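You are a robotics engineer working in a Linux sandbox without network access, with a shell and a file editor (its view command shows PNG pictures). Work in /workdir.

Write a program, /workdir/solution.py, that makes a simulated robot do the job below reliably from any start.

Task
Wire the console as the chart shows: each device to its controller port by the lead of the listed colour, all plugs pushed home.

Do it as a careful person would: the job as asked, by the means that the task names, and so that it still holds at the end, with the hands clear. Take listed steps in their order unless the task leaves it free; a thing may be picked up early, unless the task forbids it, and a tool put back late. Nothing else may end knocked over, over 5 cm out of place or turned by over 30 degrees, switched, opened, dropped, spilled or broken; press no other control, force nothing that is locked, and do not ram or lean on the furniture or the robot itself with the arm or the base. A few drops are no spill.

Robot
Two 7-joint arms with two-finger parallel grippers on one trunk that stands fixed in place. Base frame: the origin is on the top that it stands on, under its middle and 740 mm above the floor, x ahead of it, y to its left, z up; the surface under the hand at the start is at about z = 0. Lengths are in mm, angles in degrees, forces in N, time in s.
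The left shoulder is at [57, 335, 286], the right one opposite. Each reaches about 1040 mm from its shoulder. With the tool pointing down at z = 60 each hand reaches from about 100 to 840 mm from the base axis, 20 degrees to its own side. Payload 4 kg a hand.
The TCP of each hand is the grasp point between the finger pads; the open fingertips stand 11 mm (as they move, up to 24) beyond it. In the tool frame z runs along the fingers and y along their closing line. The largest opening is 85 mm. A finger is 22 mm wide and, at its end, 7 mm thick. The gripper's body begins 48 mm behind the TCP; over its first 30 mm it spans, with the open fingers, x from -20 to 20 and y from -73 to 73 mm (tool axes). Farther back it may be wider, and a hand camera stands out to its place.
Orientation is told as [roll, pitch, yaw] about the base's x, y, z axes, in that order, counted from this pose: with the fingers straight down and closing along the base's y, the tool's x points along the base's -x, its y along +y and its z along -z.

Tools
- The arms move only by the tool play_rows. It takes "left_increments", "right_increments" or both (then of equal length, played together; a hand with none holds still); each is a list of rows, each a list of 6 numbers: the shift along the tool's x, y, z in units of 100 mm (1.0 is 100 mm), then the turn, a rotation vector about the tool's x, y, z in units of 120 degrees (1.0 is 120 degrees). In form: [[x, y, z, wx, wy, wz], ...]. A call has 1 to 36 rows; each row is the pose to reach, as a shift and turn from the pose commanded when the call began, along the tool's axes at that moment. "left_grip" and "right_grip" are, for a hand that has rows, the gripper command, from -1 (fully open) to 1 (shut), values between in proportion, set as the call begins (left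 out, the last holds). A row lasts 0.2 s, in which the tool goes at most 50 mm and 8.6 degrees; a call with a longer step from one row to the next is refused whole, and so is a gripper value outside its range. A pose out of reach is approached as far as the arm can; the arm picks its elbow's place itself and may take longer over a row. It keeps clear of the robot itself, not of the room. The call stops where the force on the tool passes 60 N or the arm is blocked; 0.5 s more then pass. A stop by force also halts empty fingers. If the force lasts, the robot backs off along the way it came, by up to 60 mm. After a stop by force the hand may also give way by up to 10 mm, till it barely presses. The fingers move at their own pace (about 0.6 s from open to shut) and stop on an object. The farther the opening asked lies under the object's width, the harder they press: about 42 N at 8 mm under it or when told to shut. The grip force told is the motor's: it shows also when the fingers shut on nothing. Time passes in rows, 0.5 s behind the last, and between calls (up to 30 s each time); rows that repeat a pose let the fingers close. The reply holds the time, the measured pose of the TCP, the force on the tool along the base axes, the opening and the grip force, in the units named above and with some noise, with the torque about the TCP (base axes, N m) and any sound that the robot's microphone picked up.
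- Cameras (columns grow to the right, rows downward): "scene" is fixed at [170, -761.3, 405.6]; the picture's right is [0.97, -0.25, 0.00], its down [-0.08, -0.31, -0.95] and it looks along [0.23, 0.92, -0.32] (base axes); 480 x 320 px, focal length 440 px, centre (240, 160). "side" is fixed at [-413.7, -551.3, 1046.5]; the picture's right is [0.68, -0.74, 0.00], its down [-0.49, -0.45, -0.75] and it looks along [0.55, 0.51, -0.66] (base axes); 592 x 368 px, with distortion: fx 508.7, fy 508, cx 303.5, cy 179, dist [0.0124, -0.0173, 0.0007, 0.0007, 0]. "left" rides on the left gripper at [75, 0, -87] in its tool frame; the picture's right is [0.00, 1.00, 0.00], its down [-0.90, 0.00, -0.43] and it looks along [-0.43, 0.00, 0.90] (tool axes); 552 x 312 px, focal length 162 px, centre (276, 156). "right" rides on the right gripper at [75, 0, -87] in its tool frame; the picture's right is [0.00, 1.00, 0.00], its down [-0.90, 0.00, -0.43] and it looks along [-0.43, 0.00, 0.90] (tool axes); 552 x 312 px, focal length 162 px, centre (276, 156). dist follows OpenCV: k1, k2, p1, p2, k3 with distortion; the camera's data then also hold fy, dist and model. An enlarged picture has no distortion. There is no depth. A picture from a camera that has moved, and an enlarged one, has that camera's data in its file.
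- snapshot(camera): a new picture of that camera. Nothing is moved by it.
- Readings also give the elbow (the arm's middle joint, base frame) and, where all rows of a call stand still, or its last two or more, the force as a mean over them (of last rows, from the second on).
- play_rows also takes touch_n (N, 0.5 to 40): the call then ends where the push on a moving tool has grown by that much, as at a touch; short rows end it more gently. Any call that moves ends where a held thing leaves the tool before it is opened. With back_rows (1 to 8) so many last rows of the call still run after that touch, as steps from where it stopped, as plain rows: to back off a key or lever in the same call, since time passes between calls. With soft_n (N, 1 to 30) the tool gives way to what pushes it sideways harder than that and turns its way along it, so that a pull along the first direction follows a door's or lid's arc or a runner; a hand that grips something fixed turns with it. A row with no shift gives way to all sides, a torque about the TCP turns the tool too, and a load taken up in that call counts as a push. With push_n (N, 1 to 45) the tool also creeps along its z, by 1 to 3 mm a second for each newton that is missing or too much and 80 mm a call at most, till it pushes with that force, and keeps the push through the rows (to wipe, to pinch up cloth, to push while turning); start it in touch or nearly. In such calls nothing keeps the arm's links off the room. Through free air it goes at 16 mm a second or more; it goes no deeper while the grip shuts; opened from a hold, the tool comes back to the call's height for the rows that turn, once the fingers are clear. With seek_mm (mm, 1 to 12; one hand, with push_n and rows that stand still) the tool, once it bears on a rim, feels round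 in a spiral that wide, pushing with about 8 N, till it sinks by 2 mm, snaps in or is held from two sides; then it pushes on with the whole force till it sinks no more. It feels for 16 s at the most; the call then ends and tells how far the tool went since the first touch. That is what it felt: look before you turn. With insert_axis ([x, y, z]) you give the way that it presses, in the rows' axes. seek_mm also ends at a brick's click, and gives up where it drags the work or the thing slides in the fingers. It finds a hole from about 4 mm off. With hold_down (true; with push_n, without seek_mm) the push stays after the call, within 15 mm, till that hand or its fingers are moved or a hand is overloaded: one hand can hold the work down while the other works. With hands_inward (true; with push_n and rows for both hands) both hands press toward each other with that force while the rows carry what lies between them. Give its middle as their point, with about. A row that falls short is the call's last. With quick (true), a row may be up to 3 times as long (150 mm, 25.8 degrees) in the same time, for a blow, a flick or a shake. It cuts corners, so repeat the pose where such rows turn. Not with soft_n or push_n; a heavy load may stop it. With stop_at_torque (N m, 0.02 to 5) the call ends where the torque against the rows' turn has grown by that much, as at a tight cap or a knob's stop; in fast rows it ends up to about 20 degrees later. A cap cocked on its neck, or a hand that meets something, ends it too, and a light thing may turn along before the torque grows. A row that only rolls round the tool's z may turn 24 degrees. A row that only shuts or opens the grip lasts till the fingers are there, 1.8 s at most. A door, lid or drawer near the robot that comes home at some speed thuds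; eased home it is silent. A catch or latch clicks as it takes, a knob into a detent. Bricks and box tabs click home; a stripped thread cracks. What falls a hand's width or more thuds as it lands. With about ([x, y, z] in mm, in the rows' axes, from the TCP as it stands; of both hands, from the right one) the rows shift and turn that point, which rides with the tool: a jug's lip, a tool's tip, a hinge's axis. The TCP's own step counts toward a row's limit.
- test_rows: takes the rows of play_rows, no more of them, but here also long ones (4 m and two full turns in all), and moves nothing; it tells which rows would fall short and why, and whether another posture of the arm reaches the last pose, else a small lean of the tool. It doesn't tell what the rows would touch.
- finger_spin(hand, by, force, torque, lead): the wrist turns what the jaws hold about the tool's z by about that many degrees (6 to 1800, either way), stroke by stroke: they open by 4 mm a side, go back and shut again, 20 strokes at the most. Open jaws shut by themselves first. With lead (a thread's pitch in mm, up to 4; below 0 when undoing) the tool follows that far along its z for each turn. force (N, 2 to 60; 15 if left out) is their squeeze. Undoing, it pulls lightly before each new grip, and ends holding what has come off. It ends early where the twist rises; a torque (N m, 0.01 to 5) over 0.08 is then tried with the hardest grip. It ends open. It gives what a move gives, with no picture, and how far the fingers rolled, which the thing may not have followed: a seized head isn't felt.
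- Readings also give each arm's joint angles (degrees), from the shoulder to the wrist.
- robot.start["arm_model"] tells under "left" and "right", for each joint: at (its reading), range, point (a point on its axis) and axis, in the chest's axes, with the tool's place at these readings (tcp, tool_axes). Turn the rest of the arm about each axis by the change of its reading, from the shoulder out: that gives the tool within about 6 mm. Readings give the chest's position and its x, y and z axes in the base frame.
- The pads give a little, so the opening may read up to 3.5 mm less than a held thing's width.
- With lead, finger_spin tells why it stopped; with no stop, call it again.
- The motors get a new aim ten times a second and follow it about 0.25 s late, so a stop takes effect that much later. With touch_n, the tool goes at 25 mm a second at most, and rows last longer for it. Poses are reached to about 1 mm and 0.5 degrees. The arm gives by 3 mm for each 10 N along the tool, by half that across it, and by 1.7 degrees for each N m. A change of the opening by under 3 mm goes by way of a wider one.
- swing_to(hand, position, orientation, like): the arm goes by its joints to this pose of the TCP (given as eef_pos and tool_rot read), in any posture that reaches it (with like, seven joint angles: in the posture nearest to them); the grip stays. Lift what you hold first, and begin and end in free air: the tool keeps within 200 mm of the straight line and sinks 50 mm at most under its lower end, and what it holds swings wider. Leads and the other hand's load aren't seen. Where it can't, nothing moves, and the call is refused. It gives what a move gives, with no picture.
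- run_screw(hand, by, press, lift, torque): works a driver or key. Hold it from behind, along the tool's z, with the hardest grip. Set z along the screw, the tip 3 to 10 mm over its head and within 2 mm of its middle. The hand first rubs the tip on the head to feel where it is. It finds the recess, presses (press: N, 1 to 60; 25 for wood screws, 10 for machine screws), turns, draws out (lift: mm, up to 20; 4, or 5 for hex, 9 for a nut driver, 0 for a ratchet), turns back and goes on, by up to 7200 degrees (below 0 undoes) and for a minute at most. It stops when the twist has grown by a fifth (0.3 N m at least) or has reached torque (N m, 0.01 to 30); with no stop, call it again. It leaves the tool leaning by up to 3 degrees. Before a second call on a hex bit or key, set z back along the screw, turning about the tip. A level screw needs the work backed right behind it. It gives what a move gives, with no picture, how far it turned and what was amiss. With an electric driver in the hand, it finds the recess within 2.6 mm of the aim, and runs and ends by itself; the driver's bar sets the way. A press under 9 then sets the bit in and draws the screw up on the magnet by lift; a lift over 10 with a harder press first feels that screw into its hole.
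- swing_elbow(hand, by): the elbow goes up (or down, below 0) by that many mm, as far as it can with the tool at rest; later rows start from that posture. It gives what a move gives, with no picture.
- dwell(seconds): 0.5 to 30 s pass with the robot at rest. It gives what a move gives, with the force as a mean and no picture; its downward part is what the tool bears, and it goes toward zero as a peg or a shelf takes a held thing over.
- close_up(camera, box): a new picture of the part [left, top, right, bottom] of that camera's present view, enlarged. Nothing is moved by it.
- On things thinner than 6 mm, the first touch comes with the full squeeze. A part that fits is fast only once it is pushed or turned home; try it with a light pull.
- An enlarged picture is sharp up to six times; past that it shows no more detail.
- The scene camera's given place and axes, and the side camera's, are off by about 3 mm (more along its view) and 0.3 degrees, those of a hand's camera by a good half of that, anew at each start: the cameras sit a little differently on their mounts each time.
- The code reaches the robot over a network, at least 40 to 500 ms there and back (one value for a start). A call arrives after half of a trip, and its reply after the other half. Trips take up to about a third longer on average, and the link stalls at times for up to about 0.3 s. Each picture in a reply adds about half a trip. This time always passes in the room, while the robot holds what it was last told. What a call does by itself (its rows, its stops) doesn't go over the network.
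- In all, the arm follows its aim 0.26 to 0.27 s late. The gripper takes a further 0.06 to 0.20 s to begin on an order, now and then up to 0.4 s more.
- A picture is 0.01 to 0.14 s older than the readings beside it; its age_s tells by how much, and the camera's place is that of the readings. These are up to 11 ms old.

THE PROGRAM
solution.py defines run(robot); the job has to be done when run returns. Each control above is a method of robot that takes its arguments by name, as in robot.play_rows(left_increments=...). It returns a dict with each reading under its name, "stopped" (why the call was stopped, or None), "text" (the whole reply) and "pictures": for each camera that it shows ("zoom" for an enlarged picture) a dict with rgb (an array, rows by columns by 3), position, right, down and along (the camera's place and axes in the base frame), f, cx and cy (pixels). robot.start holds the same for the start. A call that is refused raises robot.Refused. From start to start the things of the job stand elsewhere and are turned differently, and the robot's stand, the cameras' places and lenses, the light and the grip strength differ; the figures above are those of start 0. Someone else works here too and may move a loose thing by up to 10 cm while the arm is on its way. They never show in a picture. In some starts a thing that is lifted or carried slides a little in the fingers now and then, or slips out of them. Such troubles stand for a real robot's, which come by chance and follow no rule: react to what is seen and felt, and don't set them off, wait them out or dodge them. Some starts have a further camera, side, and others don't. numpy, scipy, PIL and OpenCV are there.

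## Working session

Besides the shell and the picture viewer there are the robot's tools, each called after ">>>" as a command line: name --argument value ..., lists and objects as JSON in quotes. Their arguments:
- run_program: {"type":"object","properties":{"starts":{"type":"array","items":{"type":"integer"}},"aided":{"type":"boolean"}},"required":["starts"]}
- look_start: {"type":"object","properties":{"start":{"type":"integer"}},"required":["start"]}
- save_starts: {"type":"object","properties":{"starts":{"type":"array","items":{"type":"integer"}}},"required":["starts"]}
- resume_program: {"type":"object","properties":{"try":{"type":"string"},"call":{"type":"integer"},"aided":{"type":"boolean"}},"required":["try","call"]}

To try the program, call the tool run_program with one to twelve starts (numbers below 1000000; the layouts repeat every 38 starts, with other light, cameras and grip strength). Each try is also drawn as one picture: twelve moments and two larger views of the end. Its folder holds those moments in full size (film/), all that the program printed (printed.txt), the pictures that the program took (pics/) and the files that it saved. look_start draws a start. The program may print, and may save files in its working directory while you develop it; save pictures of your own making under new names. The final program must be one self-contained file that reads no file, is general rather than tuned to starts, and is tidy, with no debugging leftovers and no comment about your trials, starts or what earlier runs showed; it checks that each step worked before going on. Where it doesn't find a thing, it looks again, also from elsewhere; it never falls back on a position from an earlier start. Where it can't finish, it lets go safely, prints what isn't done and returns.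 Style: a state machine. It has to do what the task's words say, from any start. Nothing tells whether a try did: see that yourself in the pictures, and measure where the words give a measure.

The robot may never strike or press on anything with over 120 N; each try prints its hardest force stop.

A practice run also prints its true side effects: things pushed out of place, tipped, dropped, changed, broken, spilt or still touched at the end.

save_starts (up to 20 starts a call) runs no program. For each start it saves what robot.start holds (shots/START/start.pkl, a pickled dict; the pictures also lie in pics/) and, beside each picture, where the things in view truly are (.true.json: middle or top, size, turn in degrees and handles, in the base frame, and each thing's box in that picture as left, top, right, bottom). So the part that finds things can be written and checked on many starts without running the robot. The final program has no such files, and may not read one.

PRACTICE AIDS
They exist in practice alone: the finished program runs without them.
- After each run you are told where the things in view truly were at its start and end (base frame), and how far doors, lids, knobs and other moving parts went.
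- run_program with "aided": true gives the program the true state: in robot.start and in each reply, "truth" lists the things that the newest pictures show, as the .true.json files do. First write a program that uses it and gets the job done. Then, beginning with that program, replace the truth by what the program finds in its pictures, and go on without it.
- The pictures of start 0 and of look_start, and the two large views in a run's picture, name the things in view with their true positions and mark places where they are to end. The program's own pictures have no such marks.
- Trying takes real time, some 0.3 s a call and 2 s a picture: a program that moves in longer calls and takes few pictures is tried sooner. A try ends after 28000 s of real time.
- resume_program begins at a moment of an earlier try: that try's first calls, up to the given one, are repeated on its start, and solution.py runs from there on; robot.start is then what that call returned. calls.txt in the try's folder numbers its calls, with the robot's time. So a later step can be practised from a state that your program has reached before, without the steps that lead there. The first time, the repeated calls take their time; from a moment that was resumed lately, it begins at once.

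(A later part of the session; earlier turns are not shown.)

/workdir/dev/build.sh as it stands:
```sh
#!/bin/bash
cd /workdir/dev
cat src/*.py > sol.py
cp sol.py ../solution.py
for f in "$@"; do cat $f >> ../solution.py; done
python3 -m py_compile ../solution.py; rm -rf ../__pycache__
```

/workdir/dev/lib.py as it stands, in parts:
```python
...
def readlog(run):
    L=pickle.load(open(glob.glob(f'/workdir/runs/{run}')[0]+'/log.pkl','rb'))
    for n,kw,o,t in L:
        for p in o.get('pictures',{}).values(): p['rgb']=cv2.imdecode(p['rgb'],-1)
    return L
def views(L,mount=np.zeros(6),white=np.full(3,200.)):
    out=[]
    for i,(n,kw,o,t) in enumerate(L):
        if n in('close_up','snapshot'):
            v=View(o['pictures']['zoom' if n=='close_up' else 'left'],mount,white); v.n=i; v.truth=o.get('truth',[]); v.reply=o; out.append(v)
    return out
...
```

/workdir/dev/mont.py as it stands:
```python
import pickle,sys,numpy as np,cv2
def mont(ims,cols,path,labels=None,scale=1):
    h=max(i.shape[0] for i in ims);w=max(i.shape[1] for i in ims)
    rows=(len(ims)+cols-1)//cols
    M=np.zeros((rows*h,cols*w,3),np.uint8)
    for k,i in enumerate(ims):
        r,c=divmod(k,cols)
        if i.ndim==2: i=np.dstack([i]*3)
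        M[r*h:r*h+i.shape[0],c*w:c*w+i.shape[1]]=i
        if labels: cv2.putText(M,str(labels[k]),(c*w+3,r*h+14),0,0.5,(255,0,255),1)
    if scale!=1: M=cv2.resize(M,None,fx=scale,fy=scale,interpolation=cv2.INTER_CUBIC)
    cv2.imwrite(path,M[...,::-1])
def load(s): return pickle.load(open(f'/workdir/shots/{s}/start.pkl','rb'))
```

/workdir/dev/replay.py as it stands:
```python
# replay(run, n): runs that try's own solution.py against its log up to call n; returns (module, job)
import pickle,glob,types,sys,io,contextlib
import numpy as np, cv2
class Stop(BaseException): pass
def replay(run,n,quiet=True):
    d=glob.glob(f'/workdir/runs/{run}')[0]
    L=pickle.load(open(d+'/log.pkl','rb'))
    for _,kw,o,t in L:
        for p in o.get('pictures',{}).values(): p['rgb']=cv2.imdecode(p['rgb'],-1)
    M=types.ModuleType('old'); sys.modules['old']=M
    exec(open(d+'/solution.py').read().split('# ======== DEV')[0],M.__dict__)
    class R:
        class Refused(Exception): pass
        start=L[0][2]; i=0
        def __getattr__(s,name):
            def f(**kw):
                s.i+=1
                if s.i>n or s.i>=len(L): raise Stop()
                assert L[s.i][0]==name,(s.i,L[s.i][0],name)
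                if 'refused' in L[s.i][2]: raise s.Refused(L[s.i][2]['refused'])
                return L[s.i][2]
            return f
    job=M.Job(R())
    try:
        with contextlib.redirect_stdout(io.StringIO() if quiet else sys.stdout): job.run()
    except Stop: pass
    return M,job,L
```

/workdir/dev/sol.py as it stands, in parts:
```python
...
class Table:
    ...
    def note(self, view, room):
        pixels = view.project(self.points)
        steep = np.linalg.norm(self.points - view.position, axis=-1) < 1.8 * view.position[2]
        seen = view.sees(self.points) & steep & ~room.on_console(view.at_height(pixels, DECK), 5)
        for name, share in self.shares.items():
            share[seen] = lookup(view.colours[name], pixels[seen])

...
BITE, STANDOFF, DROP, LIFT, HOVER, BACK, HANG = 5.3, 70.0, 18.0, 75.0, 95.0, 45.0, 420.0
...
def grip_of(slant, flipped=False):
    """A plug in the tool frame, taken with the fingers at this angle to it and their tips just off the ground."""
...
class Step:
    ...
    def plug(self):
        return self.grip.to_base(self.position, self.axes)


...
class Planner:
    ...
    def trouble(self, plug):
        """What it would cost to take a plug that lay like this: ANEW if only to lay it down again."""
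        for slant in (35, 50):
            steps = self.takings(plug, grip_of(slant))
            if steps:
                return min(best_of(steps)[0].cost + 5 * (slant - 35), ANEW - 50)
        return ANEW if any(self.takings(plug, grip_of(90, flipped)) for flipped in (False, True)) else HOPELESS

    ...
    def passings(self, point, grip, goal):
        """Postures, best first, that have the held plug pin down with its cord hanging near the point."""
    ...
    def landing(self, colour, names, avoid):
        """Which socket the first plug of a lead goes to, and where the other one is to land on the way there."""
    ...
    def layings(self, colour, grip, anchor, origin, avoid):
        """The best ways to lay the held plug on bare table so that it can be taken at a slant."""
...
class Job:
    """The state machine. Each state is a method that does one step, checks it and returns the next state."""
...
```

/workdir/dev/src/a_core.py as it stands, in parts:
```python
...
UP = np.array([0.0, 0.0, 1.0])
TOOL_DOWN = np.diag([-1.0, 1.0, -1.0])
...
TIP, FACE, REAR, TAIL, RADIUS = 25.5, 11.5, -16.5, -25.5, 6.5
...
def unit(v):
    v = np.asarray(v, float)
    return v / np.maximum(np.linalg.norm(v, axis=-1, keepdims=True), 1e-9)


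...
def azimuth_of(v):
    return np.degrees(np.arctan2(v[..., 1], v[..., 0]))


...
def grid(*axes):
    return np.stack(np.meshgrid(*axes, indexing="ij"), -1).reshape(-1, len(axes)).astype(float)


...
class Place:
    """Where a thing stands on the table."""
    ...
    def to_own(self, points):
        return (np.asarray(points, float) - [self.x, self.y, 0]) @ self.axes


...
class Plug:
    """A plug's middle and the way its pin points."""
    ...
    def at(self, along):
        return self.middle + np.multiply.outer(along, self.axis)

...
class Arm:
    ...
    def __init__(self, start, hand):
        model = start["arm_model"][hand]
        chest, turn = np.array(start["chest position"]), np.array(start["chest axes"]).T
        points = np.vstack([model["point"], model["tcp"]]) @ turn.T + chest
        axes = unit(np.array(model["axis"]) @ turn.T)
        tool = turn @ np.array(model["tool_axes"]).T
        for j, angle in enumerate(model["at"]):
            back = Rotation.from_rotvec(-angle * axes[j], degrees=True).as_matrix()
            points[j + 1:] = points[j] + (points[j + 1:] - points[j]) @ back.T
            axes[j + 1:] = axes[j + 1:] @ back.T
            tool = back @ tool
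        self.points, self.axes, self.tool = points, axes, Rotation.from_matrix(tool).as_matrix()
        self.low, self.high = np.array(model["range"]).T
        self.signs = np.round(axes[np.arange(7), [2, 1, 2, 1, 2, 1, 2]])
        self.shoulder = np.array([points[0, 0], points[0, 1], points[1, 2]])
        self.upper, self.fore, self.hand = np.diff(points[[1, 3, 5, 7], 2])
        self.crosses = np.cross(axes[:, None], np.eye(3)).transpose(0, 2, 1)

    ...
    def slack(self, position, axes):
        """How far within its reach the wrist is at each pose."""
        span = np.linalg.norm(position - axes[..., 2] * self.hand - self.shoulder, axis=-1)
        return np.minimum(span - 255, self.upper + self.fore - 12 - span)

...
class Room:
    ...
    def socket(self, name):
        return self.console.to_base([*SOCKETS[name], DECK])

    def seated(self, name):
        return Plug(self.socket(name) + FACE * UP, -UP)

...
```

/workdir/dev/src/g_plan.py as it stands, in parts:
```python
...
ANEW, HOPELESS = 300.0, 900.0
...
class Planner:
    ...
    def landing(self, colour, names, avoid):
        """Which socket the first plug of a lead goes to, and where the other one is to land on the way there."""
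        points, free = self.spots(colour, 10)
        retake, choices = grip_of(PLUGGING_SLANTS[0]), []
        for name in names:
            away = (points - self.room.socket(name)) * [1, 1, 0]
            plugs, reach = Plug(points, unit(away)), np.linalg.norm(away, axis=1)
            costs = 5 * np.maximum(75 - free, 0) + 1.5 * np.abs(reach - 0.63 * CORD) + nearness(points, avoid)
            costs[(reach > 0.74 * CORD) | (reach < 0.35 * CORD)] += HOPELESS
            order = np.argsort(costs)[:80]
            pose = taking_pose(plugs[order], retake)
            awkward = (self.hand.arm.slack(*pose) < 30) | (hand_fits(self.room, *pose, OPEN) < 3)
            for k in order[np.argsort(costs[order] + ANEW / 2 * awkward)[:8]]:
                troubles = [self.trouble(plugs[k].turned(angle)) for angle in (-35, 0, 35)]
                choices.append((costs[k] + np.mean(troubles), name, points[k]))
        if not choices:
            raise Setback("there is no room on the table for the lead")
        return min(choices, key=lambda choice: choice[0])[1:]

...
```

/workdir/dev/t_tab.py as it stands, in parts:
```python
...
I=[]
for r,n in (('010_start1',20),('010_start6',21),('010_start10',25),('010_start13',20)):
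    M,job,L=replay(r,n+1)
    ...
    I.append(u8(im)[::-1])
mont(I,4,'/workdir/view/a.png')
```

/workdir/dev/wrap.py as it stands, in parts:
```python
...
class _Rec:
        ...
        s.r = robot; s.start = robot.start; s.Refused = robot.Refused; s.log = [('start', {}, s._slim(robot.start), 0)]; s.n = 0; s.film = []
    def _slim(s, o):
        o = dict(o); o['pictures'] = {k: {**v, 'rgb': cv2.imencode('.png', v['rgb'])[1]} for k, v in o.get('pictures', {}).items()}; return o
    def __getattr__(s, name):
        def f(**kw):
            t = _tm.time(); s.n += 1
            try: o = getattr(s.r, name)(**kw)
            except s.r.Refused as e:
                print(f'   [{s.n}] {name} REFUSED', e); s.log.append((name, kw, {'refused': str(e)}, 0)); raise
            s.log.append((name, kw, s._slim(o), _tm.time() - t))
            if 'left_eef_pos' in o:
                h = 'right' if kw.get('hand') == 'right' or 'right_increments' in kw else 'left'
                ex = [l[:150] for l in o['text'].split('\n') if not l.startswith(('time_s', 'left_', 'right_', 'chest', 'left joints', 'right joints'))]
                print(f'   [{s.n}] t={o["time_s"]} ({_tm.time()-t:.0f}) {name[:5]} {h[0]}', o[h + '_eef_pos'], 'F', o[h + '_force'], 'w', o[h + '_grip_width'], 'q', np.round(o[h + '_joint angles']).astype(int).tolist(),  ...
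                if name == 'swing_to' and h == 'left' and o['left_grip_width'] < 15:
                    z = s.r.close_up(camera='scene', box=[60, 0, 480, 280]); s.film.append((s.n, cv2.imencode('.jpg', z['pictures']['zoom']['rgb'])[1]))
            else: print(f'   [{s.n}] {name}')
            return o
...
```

```bash
cd /workdir/dev; python3 - <<'E'
s=open('/workdir/dev/wrap.py').read()
s=s.replace("z = s.r.close_up(camera='scene', box=[60, 0, 480, 280]);","z = s.r.close_up(camera=s.cam, box=s.box);")
s=s.replace("    def _slim","""        s.cam = 'side' if 'side' in s.start['pictures'] else 'scene'; p = s.start['pictures'][s.cam]
        l = (grid((130, 520), (-250, 330), (0, 260)) - p['position']) @ np.column_stack([p[k] for k in ('right', 'down', 'along')]); px = [p['cx'], p['cy']] + p['f'] * l[:, :2] / l[:, 2:]
        sz = p['rgb'].shape[1::-1]; s.box = np.clip([px.min(0), px.max(0)], 0, sz).ravel().tolist()
    def _slim""",1)
open('/workdir/dev/wrap.py','w').write(s)
E
./build.sh wrap.py
cat > t_pl2.py <<'E'
from replay import replay
from lib import *
for r,n in (('010_start1',20),('010_start6',21),('010_start10',25)):
    M,old,L=replay(r,n+1)
    class R: start=L[n][2] if 'arm_model' in L[n][2] else L[0][2]
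    job=Job(R); room=job.room; room.console=Place(**vars(old.room.console)); room.chart=Place(**vars(old.room.chart)); room.wall=Place(**vars(old.room.wall)); room.posts=old.room.posts
    job.hand.reply=old.hand.reply
    V=views(L[:n+2],old.eye.mount,old.eye.white)
    for v in V: job.table.note(v,room)
    for col,names in old.leads.items():
        t=time.time(); name,spot=job.planner.landing(col,names,[]); t1=time.time()
        g=grip_of(35); q=job.planner.passings(spot*[1,1,0]+HANG*UP,g,job.hand.joints); t2=time.time()
        pl=Plug(spot,unit((spot-room.socket(name))*[1,1,0]))
        st=job.planner.layings(col,grip_of(90),room.seated(name).at(TAIL),pl,[])
        print(r,col,name,room.console.to_own(spot)[:2],round(job.planner.trouble(pl)),len(q),'lay',len(st),st and (room.console.to_own(st[0].plug.middle)[:2],round(azimuth_of(st[0].plug.axis)-room.console.yaw),round(st[0].cost)),'%.1f %.1f %.1f'%(t1-t,t2-t1,time.time()-t2))
E
python3 t_pl2.py
```

```text
010_start1 green IN 2 [-200. -260.] 22 6 lay 12 (array([-200.,   80.]), -6, 293) 2.3 0.1 3.0
010_start1 yellow GUARD SWITCH [-200. -180.] 84 6 lay 12 (array([-320.,  140.]), 154, 288) 2.4 0.1 2.2
010_start1 blue CUBE SENSOR [260.  80.] 111 6 lay 12 (array([-180.,   80.]), -6, 468) 2.5 0.1 3.9
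010_start1 white READY LAMP [300. 100.] 90 0 lay 0 [] 2.3 0.1 1.1
010_start1 red BUZZER [340. 120.] 30 0 lay 0 [] 2.5 0.0 1.0
010_start6 green START BUTTON [ -80. -200.] 90 6 lay 12 (array([-200.,   60.]), -19, 201) 2.3 0.1 1.8
010_start6 yellow IN 4 [-120. -260.] 23 6 lay 12 (array([-200.,   60.]), -19, 384) 2.4 0.1 4.0
010_start6 blue CUBE SENSOR [ -60. -200.] 79 6 lay 12 (array([-200.,   60.]), -19, 353) 2.5 0.1 3.1
010_start6 white OUT 3 [340.   0.] 48 6 lay 12 (array([340.,   0.]), -19, 118) 2.2 0.1 1.8
010_start6 red OUT 1 [ -80. -260.] 22 6 lay 12 (array([280., -80.]), -59, 346) 2.5 0.1 4.4
010_start10 green START BUTTON [-140. -220.] 75 6 lay 12 (array([-320., -140.]), 258, 277) 2.0 0.1 1.5
010_start10 yellow GUARD SWITCH [-120. -200.] 79 6 lay 12 (array([-260., -140.]), 258, 200) 2.3 0.1 1.5
010_start10 blue IN 1 [-180. -280.] 21 6 lay 12 (array([-300., -260.]), 258, 220) 2.2 0.1 2.0
010_start10 white READY LAMP [   0. -200.] 84 6 lay 12 (array([240.,  60.]), 138, 405) 3.5 0.1 4.2
010_start10 red BUZZER [  40. -200.] 109 6 lay 12 (array([240.,  60.]), 138, 392) 2.3 0.1 4.5
```

```bash
cd /workdir/dev; python3 - <<'E'
def sub(f,a,b,n=1):
    s=open(f).read(); assert s.count(a)>=1,(f,a); open(f,'w').write(s.replace(a,b,n))
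sub('src/g_plan.py','''            order = np.argsort(costs)[:80]
''','''            costs[self.hand.arm.slack(points + HANG * UP, TOOL_DOWN) < 10] += HOPELESS
            order = np.argsort(costs)[:80]
''')
E
./build.sh wrap.py; python3 t_pl2.py | head -5
```

```text
010_start1 green IN 2 [-200. -260.] 22 6 lay 12 (array([-200.,   80.]), -6, 293) 4.4 0.2 3.9
010_start1 yellow GUARD SWITCH [-200. -180.] 84 6 lay 12 (array([-320.,  140.]), 154, 288) 3.2 0.1 3.1
010_start1 blue IN 1 [-300.  160.] 73 6 lay 12 (array([-320.,  140.]), 154, 133) 4.0 0.1 3.1
010_start1 white READY LAMP [-220.   20.] 300 6 lay 0 [] 3.2 0.1 1.7
010_start1 red OUT 1 [-260.  -80.] 79 6 lay 12 (array([-200.,  -40.]), -26, 508) 4.5 0.2 3.3
```

>>> run_program --starts '[0,1,4,6,8,10,13,22]'

```text
start 0: the program ran to its end; ended at 572 s after 255 calls; force stops 0; side effects: yellow lead a is still touched; yellow lead is still touched; picture: runs/011_start0/film.png
truly, at the start (base frame, mm): green lead middle [415.0, 288.0, 2.0]; green plug middle [388.0, 171.0, 7.0], turned -140.0 degrees; green plug middle [423.0, 169.0, 7.0], turned -9.0 degrees; yellow lead middle [162.0, 309.0, 2.0]; yellow plug middle [145.0, 191.0, 7.0], turned -8.0 degrees; yellow plug middle [180.0, 192.0, 7.0], turned -33.0 degrees; blue lead middle [520.0, 275.0, 2.0]; blue plug middle [541.0, 157.0, 7.0], turned -158.0 degrees; blue plug middle [574.0, 168.0, 7.0], turned 12.0 degrees; white lead middle [335.0, 311.0, 2.0]; white plug middle [318.0, 193.0, 7.0], turned -136.0 degrees; white plug middle [353.0, 193.0, 7.0], turned -4.0 degrees; red lead middle [240.0, 310.0, 2.0]; red plug middle [248.0, 190.0, 7.0], turned -144.0 degrees; red plug middle [282.0, 198.0, 7.0], turned 9.0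 degrees; wiring console middle [286.0, -64.0, 32.0], turned -103.0 degrees
truly, at the end (base frame, mm): green lead middle [430.0, 286.0, 2.0]; green plug middle [389.0, 172.0, 7.0], turned -168.0 degrees; green plug middle [423.0, 169.0, 7.0], turned -7.0 degrees; yellow lead middle [349.0, 18.0, 145.0]; yellow plug middle [254.0, -29.0, 152.0], turned -91.0 degrees; yellow plug middle [339.0, -12.0, 58.0], turned 14.0 degrees; blue lead middle [520.0, 275.0, 2.0]; blue plug middle [541.0, 157.0, 7.0], turned -158.0 degrees; blue plug middle [574.0, 168.0, 7.0], turned 12.0 degrees; white lead middle [281.0, -213.0, 51.0]; white plug middle [137.0, -206.0, 19.0], turned -135.0 degrees; white plug middle [311.0, -133.0, 58.0], turned -110.0 degrees; red lead middle [232.0, -182.0, 58.0]; red plug middle [242.0, -77.0, 58.0], turned 152.0 degrees; red plug middle [236.0, -353.0, 7.0], turned 51.0 degrees; wiring console middle [286.0, -64.0, 32.0], turned -103.0 degrees
truly, parts that move: door lever turns from 0 (shut) to 40 (open) degrees: -0 at the start, -0 to -0 on the way, -0 at the end
                                                                                                                                                                                                                                                                                                                                                                                                                                                                                                                                                                                                                                                                                                                                                                                                                                                                                                                                                                                                                                                                                                                                                                                                                                                                                                                                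                                                                                                                                                                                                                                                                                                                                                                                                                                                                                                                                                                                                                                                                                                                                                                                                                                                                                                                                                                                                                                                                                                                                                                                                                                                         real 996 s

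start 1: the program ran to its end; ended at 488 s after 227 calls; force stops 0; side effects: none; picture: runs/011_start1/film.png
truly, at the start (base frame, mm): green lead middle [395.0, 304.0, 2.0]; green plug middle [386.0, 185.0, 7.0], turned -6.0 degrees; green plug middle [421.0, 188.0, 7.0], turned 2.0 degrees; yellow lead middle [158.0, 297.0, 2.0]; yellow plug middle [104.0, 192.0, 7.0], turned -27.0 degrees; yellow plug middle [137.0, 180.0, 7.0], turned -53.0 degrees; blue lead middle [542.0, 300.0, 2.0]; blue plug middle [527.0, 181.0, 7.0], turned -175.0 degrees; blue plug middle [562.0, 182.0, 7.0], turned -6.0 degrees; white lead middle [339.0, 307.0, 2.0]; white plug middle [316.0, 191.0, 7.0], turned -162.0 degrees; white plug middle [351.0, 188.0, 7.0], turned -10.0 degrees; red lead middle [281.0, 311.0, 2.0]; red plug middle [240.0, 198.0, 7.0], turned -106.0 degrees; red plug middle [274.0, 191.0, 7.0], turned -15.0 degrees; wiring console middle [297.0, -37.0, 32.0], turned -94.0 degrees
truly, at the end (base frame, mm): green lead middle [395.0, 304.0, 2.0]; green plug middle [386.0, 185.0, 7.0], turned -14.0 degrees; green plug middle [421.0, 188.0, 7.0], turned -1.0 degrees; yellow lead middle [390.0, 108.0, 31.0]; yellow plug middle [268.0, 166.0, 7.0], turned -78.0 degrees; yellow plug middle [341.0, 22.0, 58.0], turned 36.0 degrees; blue lead middle [542.0, 300.0, 2.0]; blue plug middle [527.0, 181.0, 7.0], turned -175.0 degrees; blue plug middle [562.0, 182.0, 7.0], turned -6.0 degrees; white lead middle [325.0, -189.0, 34.0]; white plug middle [183.0, -210.0, 6.0], turned -82.0 degrees; white plug middle [333.0, -101.0, 58.0], turned -76.0 degrees; red lead middle [335.0, -195.0, 29.0]; red plug middle [174.0, -195.0, 6.0], turned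 -92.0 degrees; red plug middle [329.0, -163.0, 58.0], turned -83.0 degrees; wiring console middle [297.0, -37.0, 32.0], turned -94.0 degrees
truly, parts that move: door lever turns from 0 (shut) to 40 (open) degrees: -0 at the start, -0 to -0 on the way, -0 at the end
                                                                                                                                                                                                                                                                                                                                                                                                                                                                                                                                                                                                                                                                                                                                                                                                                                                                                                                                                                                                                                                                                                                                                                                                                                                                                                                                                                                                                                                                                                                                                                                                                                                                                                                                                                                                                                                                                                                                                                                                                                                                                                                                                                                                                 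                                                                                                                                                                                                                                                                                                                                                                        real 713 s

start 4: the program ran to its end; ended at 1245 s after 472 calls; force stops 0; side effects: none; picture: runs/011_start4/film.png
truly, at the start (base frame, mm): green lead middle [466.0, 544.0, 2.0]; green plug middle [441.0, 428.0, 7.0], turned -129.0 degrees; green plug middle [476.0, 425.0, 7.0], turned -8.0 degrees; yellow lead middle [286.0, 543.0, 3.0]; yellow plug middle [222.0, 442.0, 6.0], turned -25.0 degrees; yellow plug middle [253.0, 428.0, 6.0], turned -19.0 degrees; blue lead middle [534.0, 562.0, 2.0]; blue plug middle [558.0, 445.0, 7.0], turned -156.0 degrees; blue plug middle [590.0, 457.0, 7.0], turned 10.0 degrees; white lead middle [375.0, 531.0, 2.0]; white plug middle [367.0, 412.0, 7.0], turned -140.0 degrees; white plug middle [401.0, 414.0, 7.0], turned -1.0 degrees; red lead middle [317.0, 557.0, 4.0]; red plug middle [303.0, 438.0, 6.0], turned 177.0 degrees; red plug middle [332.0, 441.0, 6.0], turned 177.0 degrees; wiring console middle [377.0, 157.0, 32.0], turned -90.0 degrees
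truly, at the end (base frame, mm): green lead middle [362.0, 223.0, 83.0]; green plug middle [417.0, 281.0, 58.0], turned 73.0 degrees; green plug middle [337.0, 253.0, 58.0], turned -107.0 degrees; yellow lead middle [348.0, 264.0, 68.0]; yellow plug middle [337.0, 179.0, 58.0], turned 95.0 degrees; yellow plug middle [417.0, 219.0, 58.0], turned 82.0 degrees; blue lead middle [339.0, 208.0, 96.0]; blue plug middle [417.0, 157.0, 58.0], turned 85.0 degrees; blue plug middle [337.0, 291.0, 58.0], turned 151.0 degrees; white lead middle [367.0, 17.0, 58.0]; white plug middle [338.0, 60.0, 58.0], turned -137.0 degrees; white plug middle [417.0, 95.0, 58.0], turned -70.0 degrees; red lead middle [366.0, 137.0, 70.0]; red plug middle [417.0, 33.0, 58.0], turned -108.0 degrees; red plug middle [337.0, 134.0, 58.0], turned 122.0 degrees; wiring console middle [377.0, 157.0, 32.0], turned -90.0 degrees
                                                                                                                                                                                                                                                                                                                                                                                                                                                                                                                                                                                                                                                                                                                                                                                                                                                                                                                                                                                                                                                                                                                                                                                                                                                                                                                                                                                                                                                                                                                                                  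                                                                                                                                                                                                                                                                                                                                                                                                                                                                                                                                                                                                                                                                                                                                                                                                                                                                                                                                                                                                                                      real 1809 s

start 6: the program ran to its end; ended at 600 s after 262 calls; force stops 0; side effects: none; picture: runs/011_start6/film.png
truly, at the start (base frame, mm): green lead middle [449.0, 473.0, 2.0]; green plug middle [437.0, 354.0, 7.0], turned -133.0 degrees; green plug middle [472.0, 356.0, 7.0], turned -2.0 degrees; yellow lead middle [172.0, 493.0, 2.0]; yellow plug middle [178.0, 374.0, 7.0], turned 3.0 degrees; yellow plug middle [213.0, 381.0, 7.0], turned -23.0 degrees; blue lead middle [530.0, 507.0, 2.0]; blue plug middle [528.0, 387.0, 7.0], turned -169.0 degrees; blue plug middle [562.0, 392.0, 7.0], turned 0.0 degrees; white lead middle [385.0, 507.0, 2.0]; white plug middle [369.0, 389.0, 7.0], turned -136.0 degrees; white plug middle [403.0, 390.0,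 7.0], turned -4.0 degrees; red lead middle [281.0, 484.0, 2.0]; red plug middle [295.0, 365.0, 7.0], turned -141.0 degrees; red plug middle [329.0, 375.0, 7.0], turned 12.0 degrees; wiring console middle [353.0, 117.0, 32.0], turned -81.0 degrees
truly, at the end (base frame, mm): green lead middle [449.0, 473.0, 2.0]; green plug middle [437.0, 354.0, 6.0], turned 2.0 degrees; green plug middle [472.0, 356.0, 7.0], turned -2.0 degrees; yellow lead middle [464.0, 216.0, 29.0]; yellow plug middle [448.0, 375.0, 6.0], turned -162.0 degrees; yellow plug middle [383.0, 185.0, 58.0], turned 56.0 degrees; blue lead middle [390.0, 164.0, 82.0]; blue plug middle [293.0, 243.0, 58.0], turned 80.0 degrees; blue plug middle [393.0, 123.0, 58.0], turned 180.0 degrees; white lead middle [368.0, -27.0, 68.0]; white plug middle [328.0, 16.0, 58.0], turned -131.0 degrees; white plug middle [402.0, 62.0, 58.0], turned 20.0 degrees; red lead middle [331.0, 47.0, 71.0]; red plug middle [252.0, -45.0, 19.0], turned -43.0 degrees; red plug middle [412.0, 1.0, 58.0], turned 83.0 degrees; wiring console middle [353.0, 117.0, 32.0], turned -81.0 degrees
                                                                                                                                                                                                                                                                                                                                                                                                                                                                                                                                                                                                                                                                                                                                                                                                                                                                                                                                                                                                                                                                                                                                                                                                                                                                                                   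                                                                                                                                                                                                                                                                                                                                                                                                                                                                                                                                                                                                                                                                                                                                                                                                                                                                                                                                                                                                                                                                                                                                                                                                                                                                                      real 909 s

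start 8: the program ran to its end; ended at 732 s after 353 calls; force stops 0; side effects: none; picture: runs/011_start8/film.png
truly, at the start (base frame, mm): green lead middle [562.0, 214.0, 2.0]; green plug middle [473.0, 136.0, 7.0], turned -124.0 degrees; green plug middle [499.0, 113.0, 7.0], turned -46.0 degrees; yellow lead middle [416.0, 379.0, 2.0]; yellow plug middle [312.0, 320.0, 7.0], turned -60.0 degrees; yellow plug middle [334.0, 293.0, 7.0], turned -86.0 degrees; blue lead middle [652.0, 114.0, 2.0]; blue plug middle [561.0, 38.0, 7.0], turned 142.0 degrees; blue plug middle [586.0, 14.0, 7.0], turned -49.0 degrees; white lead middle [519.0, 248.0, 4.0]; white plug middle [417.0, 184.0, 6.0], turned 128.0 degrees; white plug middle [442.0, 158.0, 6.0], turned 134.0 degrees; red lead middle [501.0, 284.0, 2.0]; red plug middle [389.0, 248.0, 7.0], turned -175.0 degrees; red plug middle [400.0, 221.0, 7.0], turned -60.0 degrees; wiring console middle [266.0, 24.0, 32.0], turned -132.0 degrees
truly, at the end (base frame, mm): green lead middle [323.0, 80.0, 86.0]; green plug middle [301.0, 122.0, 58.0], turned 109.0 degrees; green plug middle [379.0, 89.0, 58.0], turned 34.0 degrees; yellow lead middle [285.0, 10.0, 75.0]; yellow plug middle [251.0, 68.0, 58.0], turned 145.0 degrees; yellow plug middle [337.0, 43.0, 58.0], turned 35.0 degrees; blue lead middle [364.0, 62.0, 72.0]; blue plug middle [326.0, 150.0, 58.0], turned 73.0 degrees; blue plug middle [296.0, -3.0, 58.0], turned 53.0 degrees; white lead middle [178.0, -93.0, 54.0]; white plug middle [254.0, -49.0, 58.0], turned -151.0 degrees; white plug middle [171.0, -20.0, 58.0], turned -138.0 degrees; red lead middle [208.0, -50.0, 86.0]; red plug middle [212.0, -95.0, 58.0], turned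 -94.0 degrees; red plug middle [221.0, 34.0, 58.0], turned 123.0 degrees; wiring console middle [266.0, 24.0, 32.0], turned -132.0 degrees
                                                                                                                                                                                                                                                                                                                                                                                                                                                                                                                                                                                                                                                                                                                                                                                                                                                                                                                                                                                                                                                                                                                                                                                                                                                                                                                                                                                                                                                                                                                                                                                                                                                                                                                                                                                                                                                                                                                                                                                                                                                                                                                                                                                                                                                                                                                                                    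                                                                                                                                                                                                                                    real 1158 s

start 10: the program ran to its end; ended at 727 s after 363 calls; force stops 0; side effects: none; picture: runs/011_start10/film.png
truly, at the start (base frame, mm): green lead middle [574.0, 209.0, 2.0]; green plug middle [478.0, 138.0, 7.0], turned 179.0 degrees; green plug middle [502.0, 113.0, 7.0], turned -50.0 degrees; yellow lead middle [385.0, 414.0, 2.0]; yellow plug middle [314.0, 319.0, 7.0], turned -36.0 degrees; yellow plug middle [345.0, 302.0, 7.0], turned -62.0 degrees; blue lead middle [652.0, 100.0, 2.0]; blue plug middle [565.0, 19.0, 7.0], turned 145.0 degrees; blue plug middle [592.0, -3.0, 7.0], turned -46.0 degrees; white lead middle [516.0, 254.0, 2.0]; white plug middle [420.0, 183.0, 7.0], turned -109.0 degrees; white plug middle [445.0, 158.0, 7.0], turned -50.0 degrees; red lead middle [470.0, 343.0, 2.0]; red plug middle [385.0, 258.0, 7.0], turned 167.0 degrees; red plug middle [413.0, 238.0, 7.0], turned -40.0 degrees; wiring console middle [271.0, 40.0, 32.0], turned -138.0 degrees
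truly, at the end (base frame, mm): green lead middle [324.0, 164.0, 90.0]; green plug middle [390.0, 93.0, 58.0], turned 33.0 degrees; green plug middle [316.0, 135.0, 58.0], turned -64.0 degrees; yellow lead middle [328.0, 115.0, 64.0]; yellow plug middle [261.0, 85.0, 58.0], turned -165.0 degrees; yellow plug middle [344.0, 52.0, 58.0], turned 26.0 degrees; blue lead middle [281.0, 105.0, 66.0]; blue plug middle [344.0, 159.0, 58.0], turned 78.0 degrees; blue plug middle [298.0, 10.0, 58.0], turned 43.0 degrees; white lead middle [156.0, -14.0, 67.0]; white plug middle [252.0, -31.0, 58.0], turned -117.0 degrees; white plug middle [173.0, 6.0, 58.0], turned -76.0 degrees; red lead middle [171.0, -3.0, 80.0]; red plug middle [228.0, 55.0, 58.0], turned 53.0 degrees; red plug middle [206.0, -72.0, 58.0], turned -120.0 degrees; wiring console middle [271.0, 40.0, 32.0], turned -138.0 degrees
                                                                                                                                                                                                                                                                                                                                                                                                                                                                                                                                                                                                                                                                                                                                                                                                                                                                                                                                                                                                                                                                                                                                                                                                                                                                                                                                                                                                                                                                                                                                                       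                                                                                                                                                                                                                                                                                                                                                                                                                                                                                                                                                                                                                                                                                                                                                                                                                                                                                                                                                                                                                                 real 1196 s

start 13: the program ran to its end; ended at 586 s after 289 calls; force stops 0; side effects: none; picture: runs/011_start13/film.png
truly, at the start (base frame, mm): green lead middle [458.0, 397.0, 2.0]; green plug middle [440.0, 279.0, 7.0], turned -15.0 degrees; green plug middle [474.0, 279.0, 7.0], turned -4.0 degrees; yellow lead middle [217.0, 414.0, 2.0]; yellow plug middle [180.0, 300.0, 7.0], turned -18.0 degrees; yellow plug middle [214.0, 295.0, 7.0], turned -44.0 degrees; blue lead middle [502.0, 369.0, 4.0]; blue plug middle [546.0, 257.0, 7.0], turned -152.0 degrees; blue plug middle [574.0, 275.0, 7.0], turned -147.0 degrees; white lead middle [398.0, 389.0, 2.0]; white plug middle [366.0, 274.0, 7.0], turned -147.0 degrees; white plug middle [400.0, 269.0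, 7.0], turned -12.0 degrees; red lead middle [323.0, 428.0, 2.0]; red plug middle [285.0, 315.0, 7.0], turned -166.0 degrees; red plug middle [320.0, 309.0, 7.0], turned -14.0 degrees; wiring console middle [347.0, 8.0, 32.0], turned -102.0 degrees
truly, at the end (base frame, mm): green lead middle [458.0, 397.0, 2.0]; green plug middle [440.0, 279.0, 7.0], turned -15.0 degrees; green plug middle [474.0, 279.0, 7.0], turned -5.0 degrees; yellow lead middle [359.0, 124.0, 52.0]; yellow plug middle [347.0, 221.0, 7.0], turned -116.0 degrees; yellow plug middle [313.0, 38.0, 58.0], turned -158.0 degrees; blue lead middle [320.0, -17.0, 68.0]; blue plug middle [387.0, 0.0, 58.0], turned -178.0 degrees; blue plug middle [239.0, 88.0, 19.0], turned 95.0 degrees; white lead middle [378.0, -137.0, 28.0]; white plug middle [374.0, -61.0, 58.0], turned -96.0 degrees; white plug middle [225.0, -137.0, 6.0], turned 77.0 degrees; red lead middle [294.0, -84.0, 72.0]; red plug middle [303.0, -6.0, 58.0], turned 119.0 degrees; red plug middle [361.0, -121.0, 58.0], turned -81.0 degrees; wiring console middle [347.0, 8.0, 32.0], turned -102.0 degrees
                                                                                                                                                                                                                                                                                                                                                                                                                                                                                                                                                                                                                                                                                                                                                                                                                                                                                                                                                                                                                                                                                                                                                                                                                                                                                           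                                                                                                                                                                                                                                                                                                                                                                                                                                                                                                                                                                                                                                                                                                                                                                                                                                                                                                                                                                                                                                                                                                                                                                                                                                                                                              real 975 s

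start 22: the program ran to its end; ended at 405 s after 178 calls; force stops 0; side effects: none; picture: runs/011_start22/film.png
truly, at the start (base frame, mm): green lead middle [404.0, 453.0, 2.0]; green plug middle [383.0, 335.0, 7.0], turned -138.0 degrees; green plug middle [418.0, 335.0, 7.0], turned -6.0 degrees; yellow lead middle [206.0, 433.0, 6.0]; yellow plug middle [161.0, 330.0, 6.0], turned -26.0 degrees; yellow plug middle [190.0, 314.0, 6.0], turned -5.0 degrees; blue lead middle [515.0, 426.0, 2.0]; blue plug middle [528.0, 307.0, 7.0], turned -162.0 degrees; blue plug middle [561.0, 316.0, 7.0], turned 7.0 degrees; white lead middle [324.0, 468.0, 3.0]; white plug middle [319.0, 360.0, 7.0], turned 166.0 degrees; white plug middle [351.0, 343.0, 7.0], turned 2.0 degrees; red lead middle [284.0, 442.0, 3.0]; red plug middle [248.0, 318.0, 6.0], turned -13.0 degrees; red plug middle [283.0, 334.0, 6.0], turned -18.0 degrees; wiring console middle [298.0, 70.0, 32.0], turned -77.0 degrees
truly, at the end (base frame, mm): green lead middle [404.0, 453.0, 2.0]; green plug middle [383.0, 335.0, 7.0], turned -76.0 degrees; green plug middle [418.0, 335.0, 7.0], turned -6.0 degrees; yellow lead middle [195.0, 99.0, 36.0]; yellow plug middle [210.0, -49.0, 7.0], turned 12.0 degrees; yellow plug middle [254.0, 83.0, 58.0], turned 49.0 degrees; blue lead middle [334.0, -46.0, 56.0]; blue plug middle [337.0, 80.0, 58.0], turned -143.0 degrees; blue plug middle [213.0, -114.0, 7.0], turned 91.0 degrees; white lead middle [343.0, -56.0, 62.0]; white plug middle [351.0, 19.0, 58.0], turned -156.0 degrees; white plug middle [282.0, -33.0, 58.0], turned 48.0 degrees; red lead middle [358.0, 392.0, 4.0]; red plug middle [255.0, 326.0, 7.0], turned 134.0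 degrees; red plug middle [275.0, 312.0, 7.0], turned -58.0 degrees; wiring console middle [298.0, 70.0, 32.0], turned -77.0 degrees
                                                                                                                                                                                                                                                                                                                                                                                                                                                                                                                                                                                                                                                                                                                                                                                                                                                                                                                                                                                                                                                                                                                                                                                                                                                                                                                                                                                                                                                                                                                                                                                                                                                                                                                                                                                                                                                                                                                                                                                                                                                                                                                                                                                                                                                                                                                                                           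                                                                                                                                                                                                                              real 642 s
```

```bash
cd /workdir; cat > dev/brief.sh <<'E'
#!/bin/bash
# brief.sh RUN starts... : one compact line per event
r=$1; shift
for s in "$@"; do echo "== $s"; awk '/^   \[/{match($0,/\[[0-9]+\]/); n=substr($0,RSTART+1,RLENGTH-2); next} /^ *$/{next} /^ *real|^The chart/{next} {print n": "$0}' /workdir/runs/${r}_start$s/printed.txt | sed -E 's/ +/ /g; s/\. / /g; s/\.\]/]/g; s/\[ /[/g; s/ \]/]/g; s/Setback in /!! /; s/The (.*) plug is home in/HOME/; s/Taking /T /' | awk '{if ($2 ~ /^(T|!!)/) printf "\n%s",$0; else {$1=""; printf " |%s",$0}} END{print ""}' | cut -c1-${W:-330} | uniq -f1 -c | sed -E 's/^ +1 //; s/^ +//' ; done
E
chmod +x dev/brief.sh; dev/brief.sh 011 0 1 6 13 22
```

```text
== 0
| console 0.78 [0.5 -0.5 0]
25: T white at [-265 7] az 14 slant 35 cost 151 True | near 0.89 [0.4 -0.7 0] 2.0 | landing READY LAMP [160 -180] | side 180 cost 67 | rings 3 [-1.1 0.08] | ring [-1.06 -0.12] [1.6 0.6 0] | depth 14.4 [-0.9 0.4] 3.0 True | standing 0.42 2.6 | HOME READY LAMP.
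4 49: !! 'approach': the hand has no room at the white plug.
58: T red at [-255 -64] az 25 slant 110 cost 56 False | near 1.0 [0.3 -2.2 0] 0.0
71: T red at [-246 -94] az -1 slant 35 cost 127 True | near 1.0 [0.9 -0.4 0] 0.0 | landing OUT 1 [-260 -80] | side 75 cost 106 | rings 5 [-0.17 0.45] | ring [0.03 0.03] [0.4 -0.9 -0] | depth 14.8 [-0.7 0.3] 2.6 True | standing 0.92 -0.6 | HOME OUT 1.
98: T red at [-229 -32] az -174 slant 50 cost 281 True | near 0.85 [-0.3 0.5 0] 7.0 | side -90 cost 49 | rings 1 [-0.74 -1.1] | ring [-0.33 -0.41] [-0.9 0.4 0] | depth 4.4 [-7.6 1.9] 7.9 False | swept None | depth 4.7 [-6.1 1.6] 5.1 False | swept None | depth 4.8 [-7.1 2] 6.9 False
134: !! 'push': the plug didn't go home in BUZZER.
3 145: !! 'approach': the hand has no room at the red plug.
156: T yellow at [-225 -161] az 12 slant 130 cost 241 False | near 0.95 [-0.2 -0.3 0] 1.0
169: T yellow at [-237 -99] az -12 slant 35 cost 115 True | near 0.97 [0.8 -0.7 0] 2.0 | landing GUARD SWITCH [-320 -40] | side -60 cost 96 | rings 3 [-0.7 -0.16] | ring [0.21 -0.49] [-0.3 -0.4 -0] | depth 14.4 [-0.9 0.9] 3.6 True | standing 0.88 -0.3 | HOME GUARD SWITCH.
191: T yellow at [-247 9] az -147 slant 50 cost 343 True | near 0.98 [0 2.6 0] 3.0 | side 165 cost 98 | rings 2 [-0.72 -0.49] | ring [-0.18 -0.37] [0.6 0.7 0] | depth 6.3 [2.4 4.8] 3.7 False | swept None | depth 6.3 [1.6 5.3] 3.5 False | swept None | depth 7.2 [1.8 4.5] 3.2 False
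227: !! 'push': the plug didn't go home in IN 4.
3 227: !! 'lay_down': there is no place to lay the plug.
== 1
| console 0.71 [0.1 0.1 -0]
24: T white at [-228 38] az 1 slant 35 cost 109 True | near 0.91 [-0.5 -0.4 0] 3.0 | landing READY LAMP [120 -200] | side -165 cost 97 | rings 1 [-0.32 -0.23] | ring [-0.58 0.12] [0.1 0.7 0] | depth 13.5 [-0.3 -1] 6.6 True | standing 0.41 3.1 | HOME READY LAMP.
4 46: !! 'approach': the hand has no room at the white plug.
69: T red at [-227 -38] az -7 slant 35 cost 133 True | near 1.0 [-0.6 -0.6 0] 0.0 | landing BUZZER [140 -200] | side -165 cost 163 | rings 1 [-0.46 0.01] | ring [-0.6 -0.14] [0.2 0.9 0] | depth 12.1 [-0.1 -1.7] 3.3 True | standing 1.0 -1.0 | HOME BUZZER.
4 94: !! 'approach': the hand has no room at the red plug.
103: T yellow at [-206 -175] az -15 slant 130 cost 313 False | near 1.0 [0.4 0 0] 0.0
116: T yellow at [-252 -77] az 1 slant 130 cost 103 False | near 1.0 [0.6 0.7 0] 1.0
129: T yellow at [-295 -15] az 41 slant 110 cost 57 False | near 1.0 [0.5 -0.4 0] 0.0
142: T yellow at [-239 23] az 28 slant 90 cost 53 False | near 1.0 [0.8 -0.1 0] 1.0
152: !! 'lay_down': the yellow plug has been laid down often.
157: T yellow at [-279 161] az 44 slant 50 cost 330 True | near 1.0 [-0.3 -0.3 0] 0.0 | landing GUARD SWITCH [-200 -180] | side -60 cost 147 | rings 2 [0.16 -0.2] | ring [-0.15 0.1] [-1.6 -0.2 0] | depth 13.5 [0.6 -1.5] 5.9 True | standing 0.88 -0.6 | HOME GUARD SWITCH.
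188: T yellow at [-201 -144] az -95 slant 70 cost 107 False | near 1.0 [0.1 0.5 0] 1.0
3 200: !! 'approach': the hand has no room at the yellow plug.
== 6
| console 0.77 [-0.3 0.1 -0.1]
27: T white at [-266 58] az -9 slant 35 cost 161 True | near 0.89 [-1.3 0.2 0] 4.0 | landing OUT 3 [280 -200] | side 120 cost 35 | rings 4 [0.91 -0.06] | ring [0.52 -0.03] [0.4 1.1 -0] | depth 17.0 [-2 -2.7] 4.9 True | standing 0.7 0.1 | HOME OUT 3.
63: T white at [348 23] az 25 slant 35 cost 194 True | near 0.93 [-2.2 -0.1 0] 4.0 | side -180 cost 83 | rings 1 [0.68 -0.03] | ring [0.37 0.25] [-0.9 0.2 -0] | depth 16.7 [-0.6 -0.7] 5.1 True | standing 0.28 1.2 | HOME READY LAMP. | console 0.77 [-0.3 0.2 0]
89: T red at [-258 17] az 7 slant 35 cost 138 True | near 1.0 [-0.6 0.2 0] 1.0 | landing BUZZER [240 -180] | side -15 cost 107 | rings 1 [-1.02 0] | ring {} [-0.3 -1.2 -0] | swept None | depth 16.8 [-0.8 -1] 3.3 True | standing 0.76 -0.3 | HOME BUZZER.
4 125: !! 'approach': the hand has no room at the red plug.
135: T yellow at [-282 -97] az 2 slant 35 cost 204 True | near 1.0 [-1 -0.5 0] 1.0 | landing GUARD SWITCH [-320 40] | side -45 cost 50 | rings 3 [0.16 0.11] | ring [-0.31 0.33] [-0.2 -0.9 0] | depth 16.7 [-0.7 -0.5] 4.1 True | standing 0.92 -0.7 | HOME GUARD SWITCH.
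4 157: !! 'approach': the hand has no room at the yellow plug.
168: T blue at [-240 215] az -1 slant 35 cost 324 True | near 1.0 [-0.6 -0.9 0] 1.0 | landing IN 1 [-340 0] | side -15 cost 35 | rings 2 [0.08 -0.44] | ring [-0.29 -0.02] [0.3 -0.6 0] | depth 16.6 [-0.7 -0.9] 4.4 True | standing 1.0 -0.5 | HOME IN 1.
191: T blue at [-300 15] az 161 slant 42 cost 443 True | near 1.0 [-0.1 0.8 0] 0.0 | side -75 cost 121 | rings 1 [0.08 -0.15] | ring [-0.48 -0.07] [-1.2 0.4 0] | depth 17.4 [-0.2 -1.4] 3.1 True | standing 0.77 0.3 | HOME CUBE SENSOR. | console 0.71 [-0.4 0.2 -0]
4 223: !! 'approach': the hand has no room at the green plug.
== 13
| console 0.74 [-0.3 0.3 -0]
26: T white at [-264 -36] az 3 slant 35 cost 130 True | near 0.87 [-0.6 -0.2 0] 3.0 | landing READY LAMP [200 -180] | side 180 cost 60 | rings 3 [0.04 -0.38] | ring [-0.45 -0.12] [0.5 -0 0] | depth 16.5 [0.4 -0.7] 4.4 True | standing 0.32 1.3 | HOME READY LAMP.
4 56: !! 'approach': the hand has no room at the white plug.
79: T red at [-289 -88] az 1 slant 35 cost 124 True | near 1.0 [-1 0 0] 1.0 | landing BUZZER [200 -200] | side -165 cost 138 | rings 1 [-0.01 -0.12] | ring [-0.31 -0.13] [-0 0.4 0] | depth 14.1 [0.7 -1] 2.9 True | standing 1.0 -0.5 | HOME BUZZER.
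108: T red at [232 -123] az -59 slant 70 cost 54 False | near 1.0 [-0.3 0 0] 0.0
121: T red at [283 -17] az -55 slant 35 cost 163 True | near 1.0 [-0.7 0.5 0] 1.0 | side 150 cost 80 | rings 3 [-0.01 -0.08] | ring [-0.32 0.05] [0.7 -0.3 0] | depth 16.6 [0.9 -0.1] 4.7 True | standing 1.0 -1.0 | HOME OUT 1. | console 0.69 [-0.1 0.2 -0]
145: T yellow at [-253 -188] az 2 slant 35 cost 292 True | near 1.0 [-0.6 0.5 0] 2.0 | landing IN 4 [-260 -100] | side 120 cost 118 | rings 3 [-0.06 0.05] | ring [-0.44 -0.09] [1.8 0.2 0] | depth 15.6 [-0.2 -1.2] 4.9 True | standing 1.0 -0.7 | HOME IN 4.
170: T yellow at [-248 -79] az -169 slant 50 cost 181 True | near 0.98 [0.5 0.9 0] 2.0 | side 180 cost 42 | rings 1 [-0.48 -0.04] | ring [-0.5 -0.17] [-0.1 1.1 0] | depth 8.5 [4.1 6] 5.2 False | swept None | depth 7.2 [2.6 1.7] 3.3 False | swept stopped in row 8 (left hand): the force on the tool changed by as much as was asked;
207: !! 'push': the plug didn't go home in GUARD SWITCH.
3 219: !! 'approach': the hand has no room at the yellow plug.
226: T blue at [-284 144] az 36 slant 35 cost 139 True | near 1.0 [-0.3 -0.6 0] 1.0 | landing CUBE SENSOR [-60 -200] | side 105 cost 91 | rings 1 [-0.1 0.05] | ring [-0.42 0.16] [0.2 -0.3 0] | depth 16.3 [1.4 -0.9] 4.4 True | standing 0.9 -0.6 | HOME CUBE SENSOR.
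4 248: !! 'approach': the hand has no room at the blue plug.
== 22
| console 0.74 [-0 0.2 0]
25: T white at [-277 87] az -9 slant 35 cost 151 True | near 0.89 [0 -0.6 0] 3.0 | landing READY LAMP [240 -160] | side 90 cost 64 | rings 3 [-0.15 -0.21] | ring [-0.45 -0.03] [1.8 0.1 0] | depth 15.8 [-2.4 0.8] 5.2 True | standing 0.29 2.9 | HOME READY LAMP.
47: T white at [220 -100] az -57 slant 90 cost 47 False | near 0.93 [0.3 0 0] 3.0
61: T white at [321 17] az -20 slant 35 cost 166 True | near 0.92 [-0.3 -0.5 0] 4.0 | side -105 cost 76 | rings 3 [-0.24 0.1] | ring [-0.16 -0.07] [-0.9 -0.5 0] | depth 15.5 [0.9 1.8] 3.1 True | standing 0.5 -0.5 | HOME OUT 3. | console 0.75 [0.1 0.4 0]
4 83: !! 'approach': the hand has no room at the red plug.
93: T yellow at [-262 -49] az -20 slant 35 cost 245 True | near 0.99 [-0.3 -0.6 0] 1.0 | landing IN 4 [180 -180] | side 120 cost 39 | rings 5 [0.12 -0.22] | ring [0.07 -0.12] [0.5 0.9 -0] | depth 15.3 [0 0.8] 4.1 True | standing 0.96 -0.7 | HOME IN 4.
4 118: !! 'approach': the hand has no room at the yellow plug.
129: T blue at [-178 278] az 1 slant 35 cost 437 True | near 1.0 [-0.1 -0.4 0] 1.0 | landing CUBE SENSOR [160 -180] | side 105 cost 81 | rings 2 [0.03 -0.15] | ring [-0.07 -0.05] [0.3 0.4 0] | depth 14.3 [-0.2 1.2] 5.9 True | standing 1.0 -0.5 | HOME CUBE SENSOR.
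4 152: !! 'approach': the hand has no room at the blue plug.
```

```bash
cd /workdir/dev; cat > at.py <<'E'
# at.py RUNSTART:n,n ... : the program's picture at (or first after) my call number n; fN = film frame
import sys,pickle
from lib import *
I=[];N=[];cols=3;W=552;C={}
for a in sys.argv[1:]:
    if a.startswith('cols='): cols=int(a[5:]); continue
    if a.startswith('w='): W=int(a[2:]); continue
    r,ns=a.split(':'); r=r if 'start' in r else r.replace('_','_start')
    L=C.get(r) or C.setdefault(r,readlog(r))
    for n in ns.split(','):
        if n[0]=='f':
            F=pickle.load(open(f'/workdir/runs/{r}/film.pkl','rb')); lo,hi=map(int,n[1:].split('-'))
            P=[(k,cv2.imdecode(j,-1)) for k,j in F if lo<=k<=hi]
        else:
            lo,hi=map(int,n.split('-')) if '-' in n else (int(n),10**6)
            P=[(k,list(L[k][2]['pictures'].values())[0]['rgb']) for k in range(lo,min(hi+1,len(L))) if L[k][2].get('pictures')]
            if '-' not in n: P=P[:1]
        for k,i in P: I.append(cv2.resize(i,(W,int(W*i.shape[0]/i.shape[1])),interpolation=cv2.INTER_AREA)); N.append(f'{r[9:]}:{k}')
mont(I,cols,'/workdir/view/a.png',N)
E
python3 at.py 011_0:48 011_1:45,93,199 011_6:124,156,222 011_13:55,247 011_22:82,117,151
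```

```text
(no output)
```

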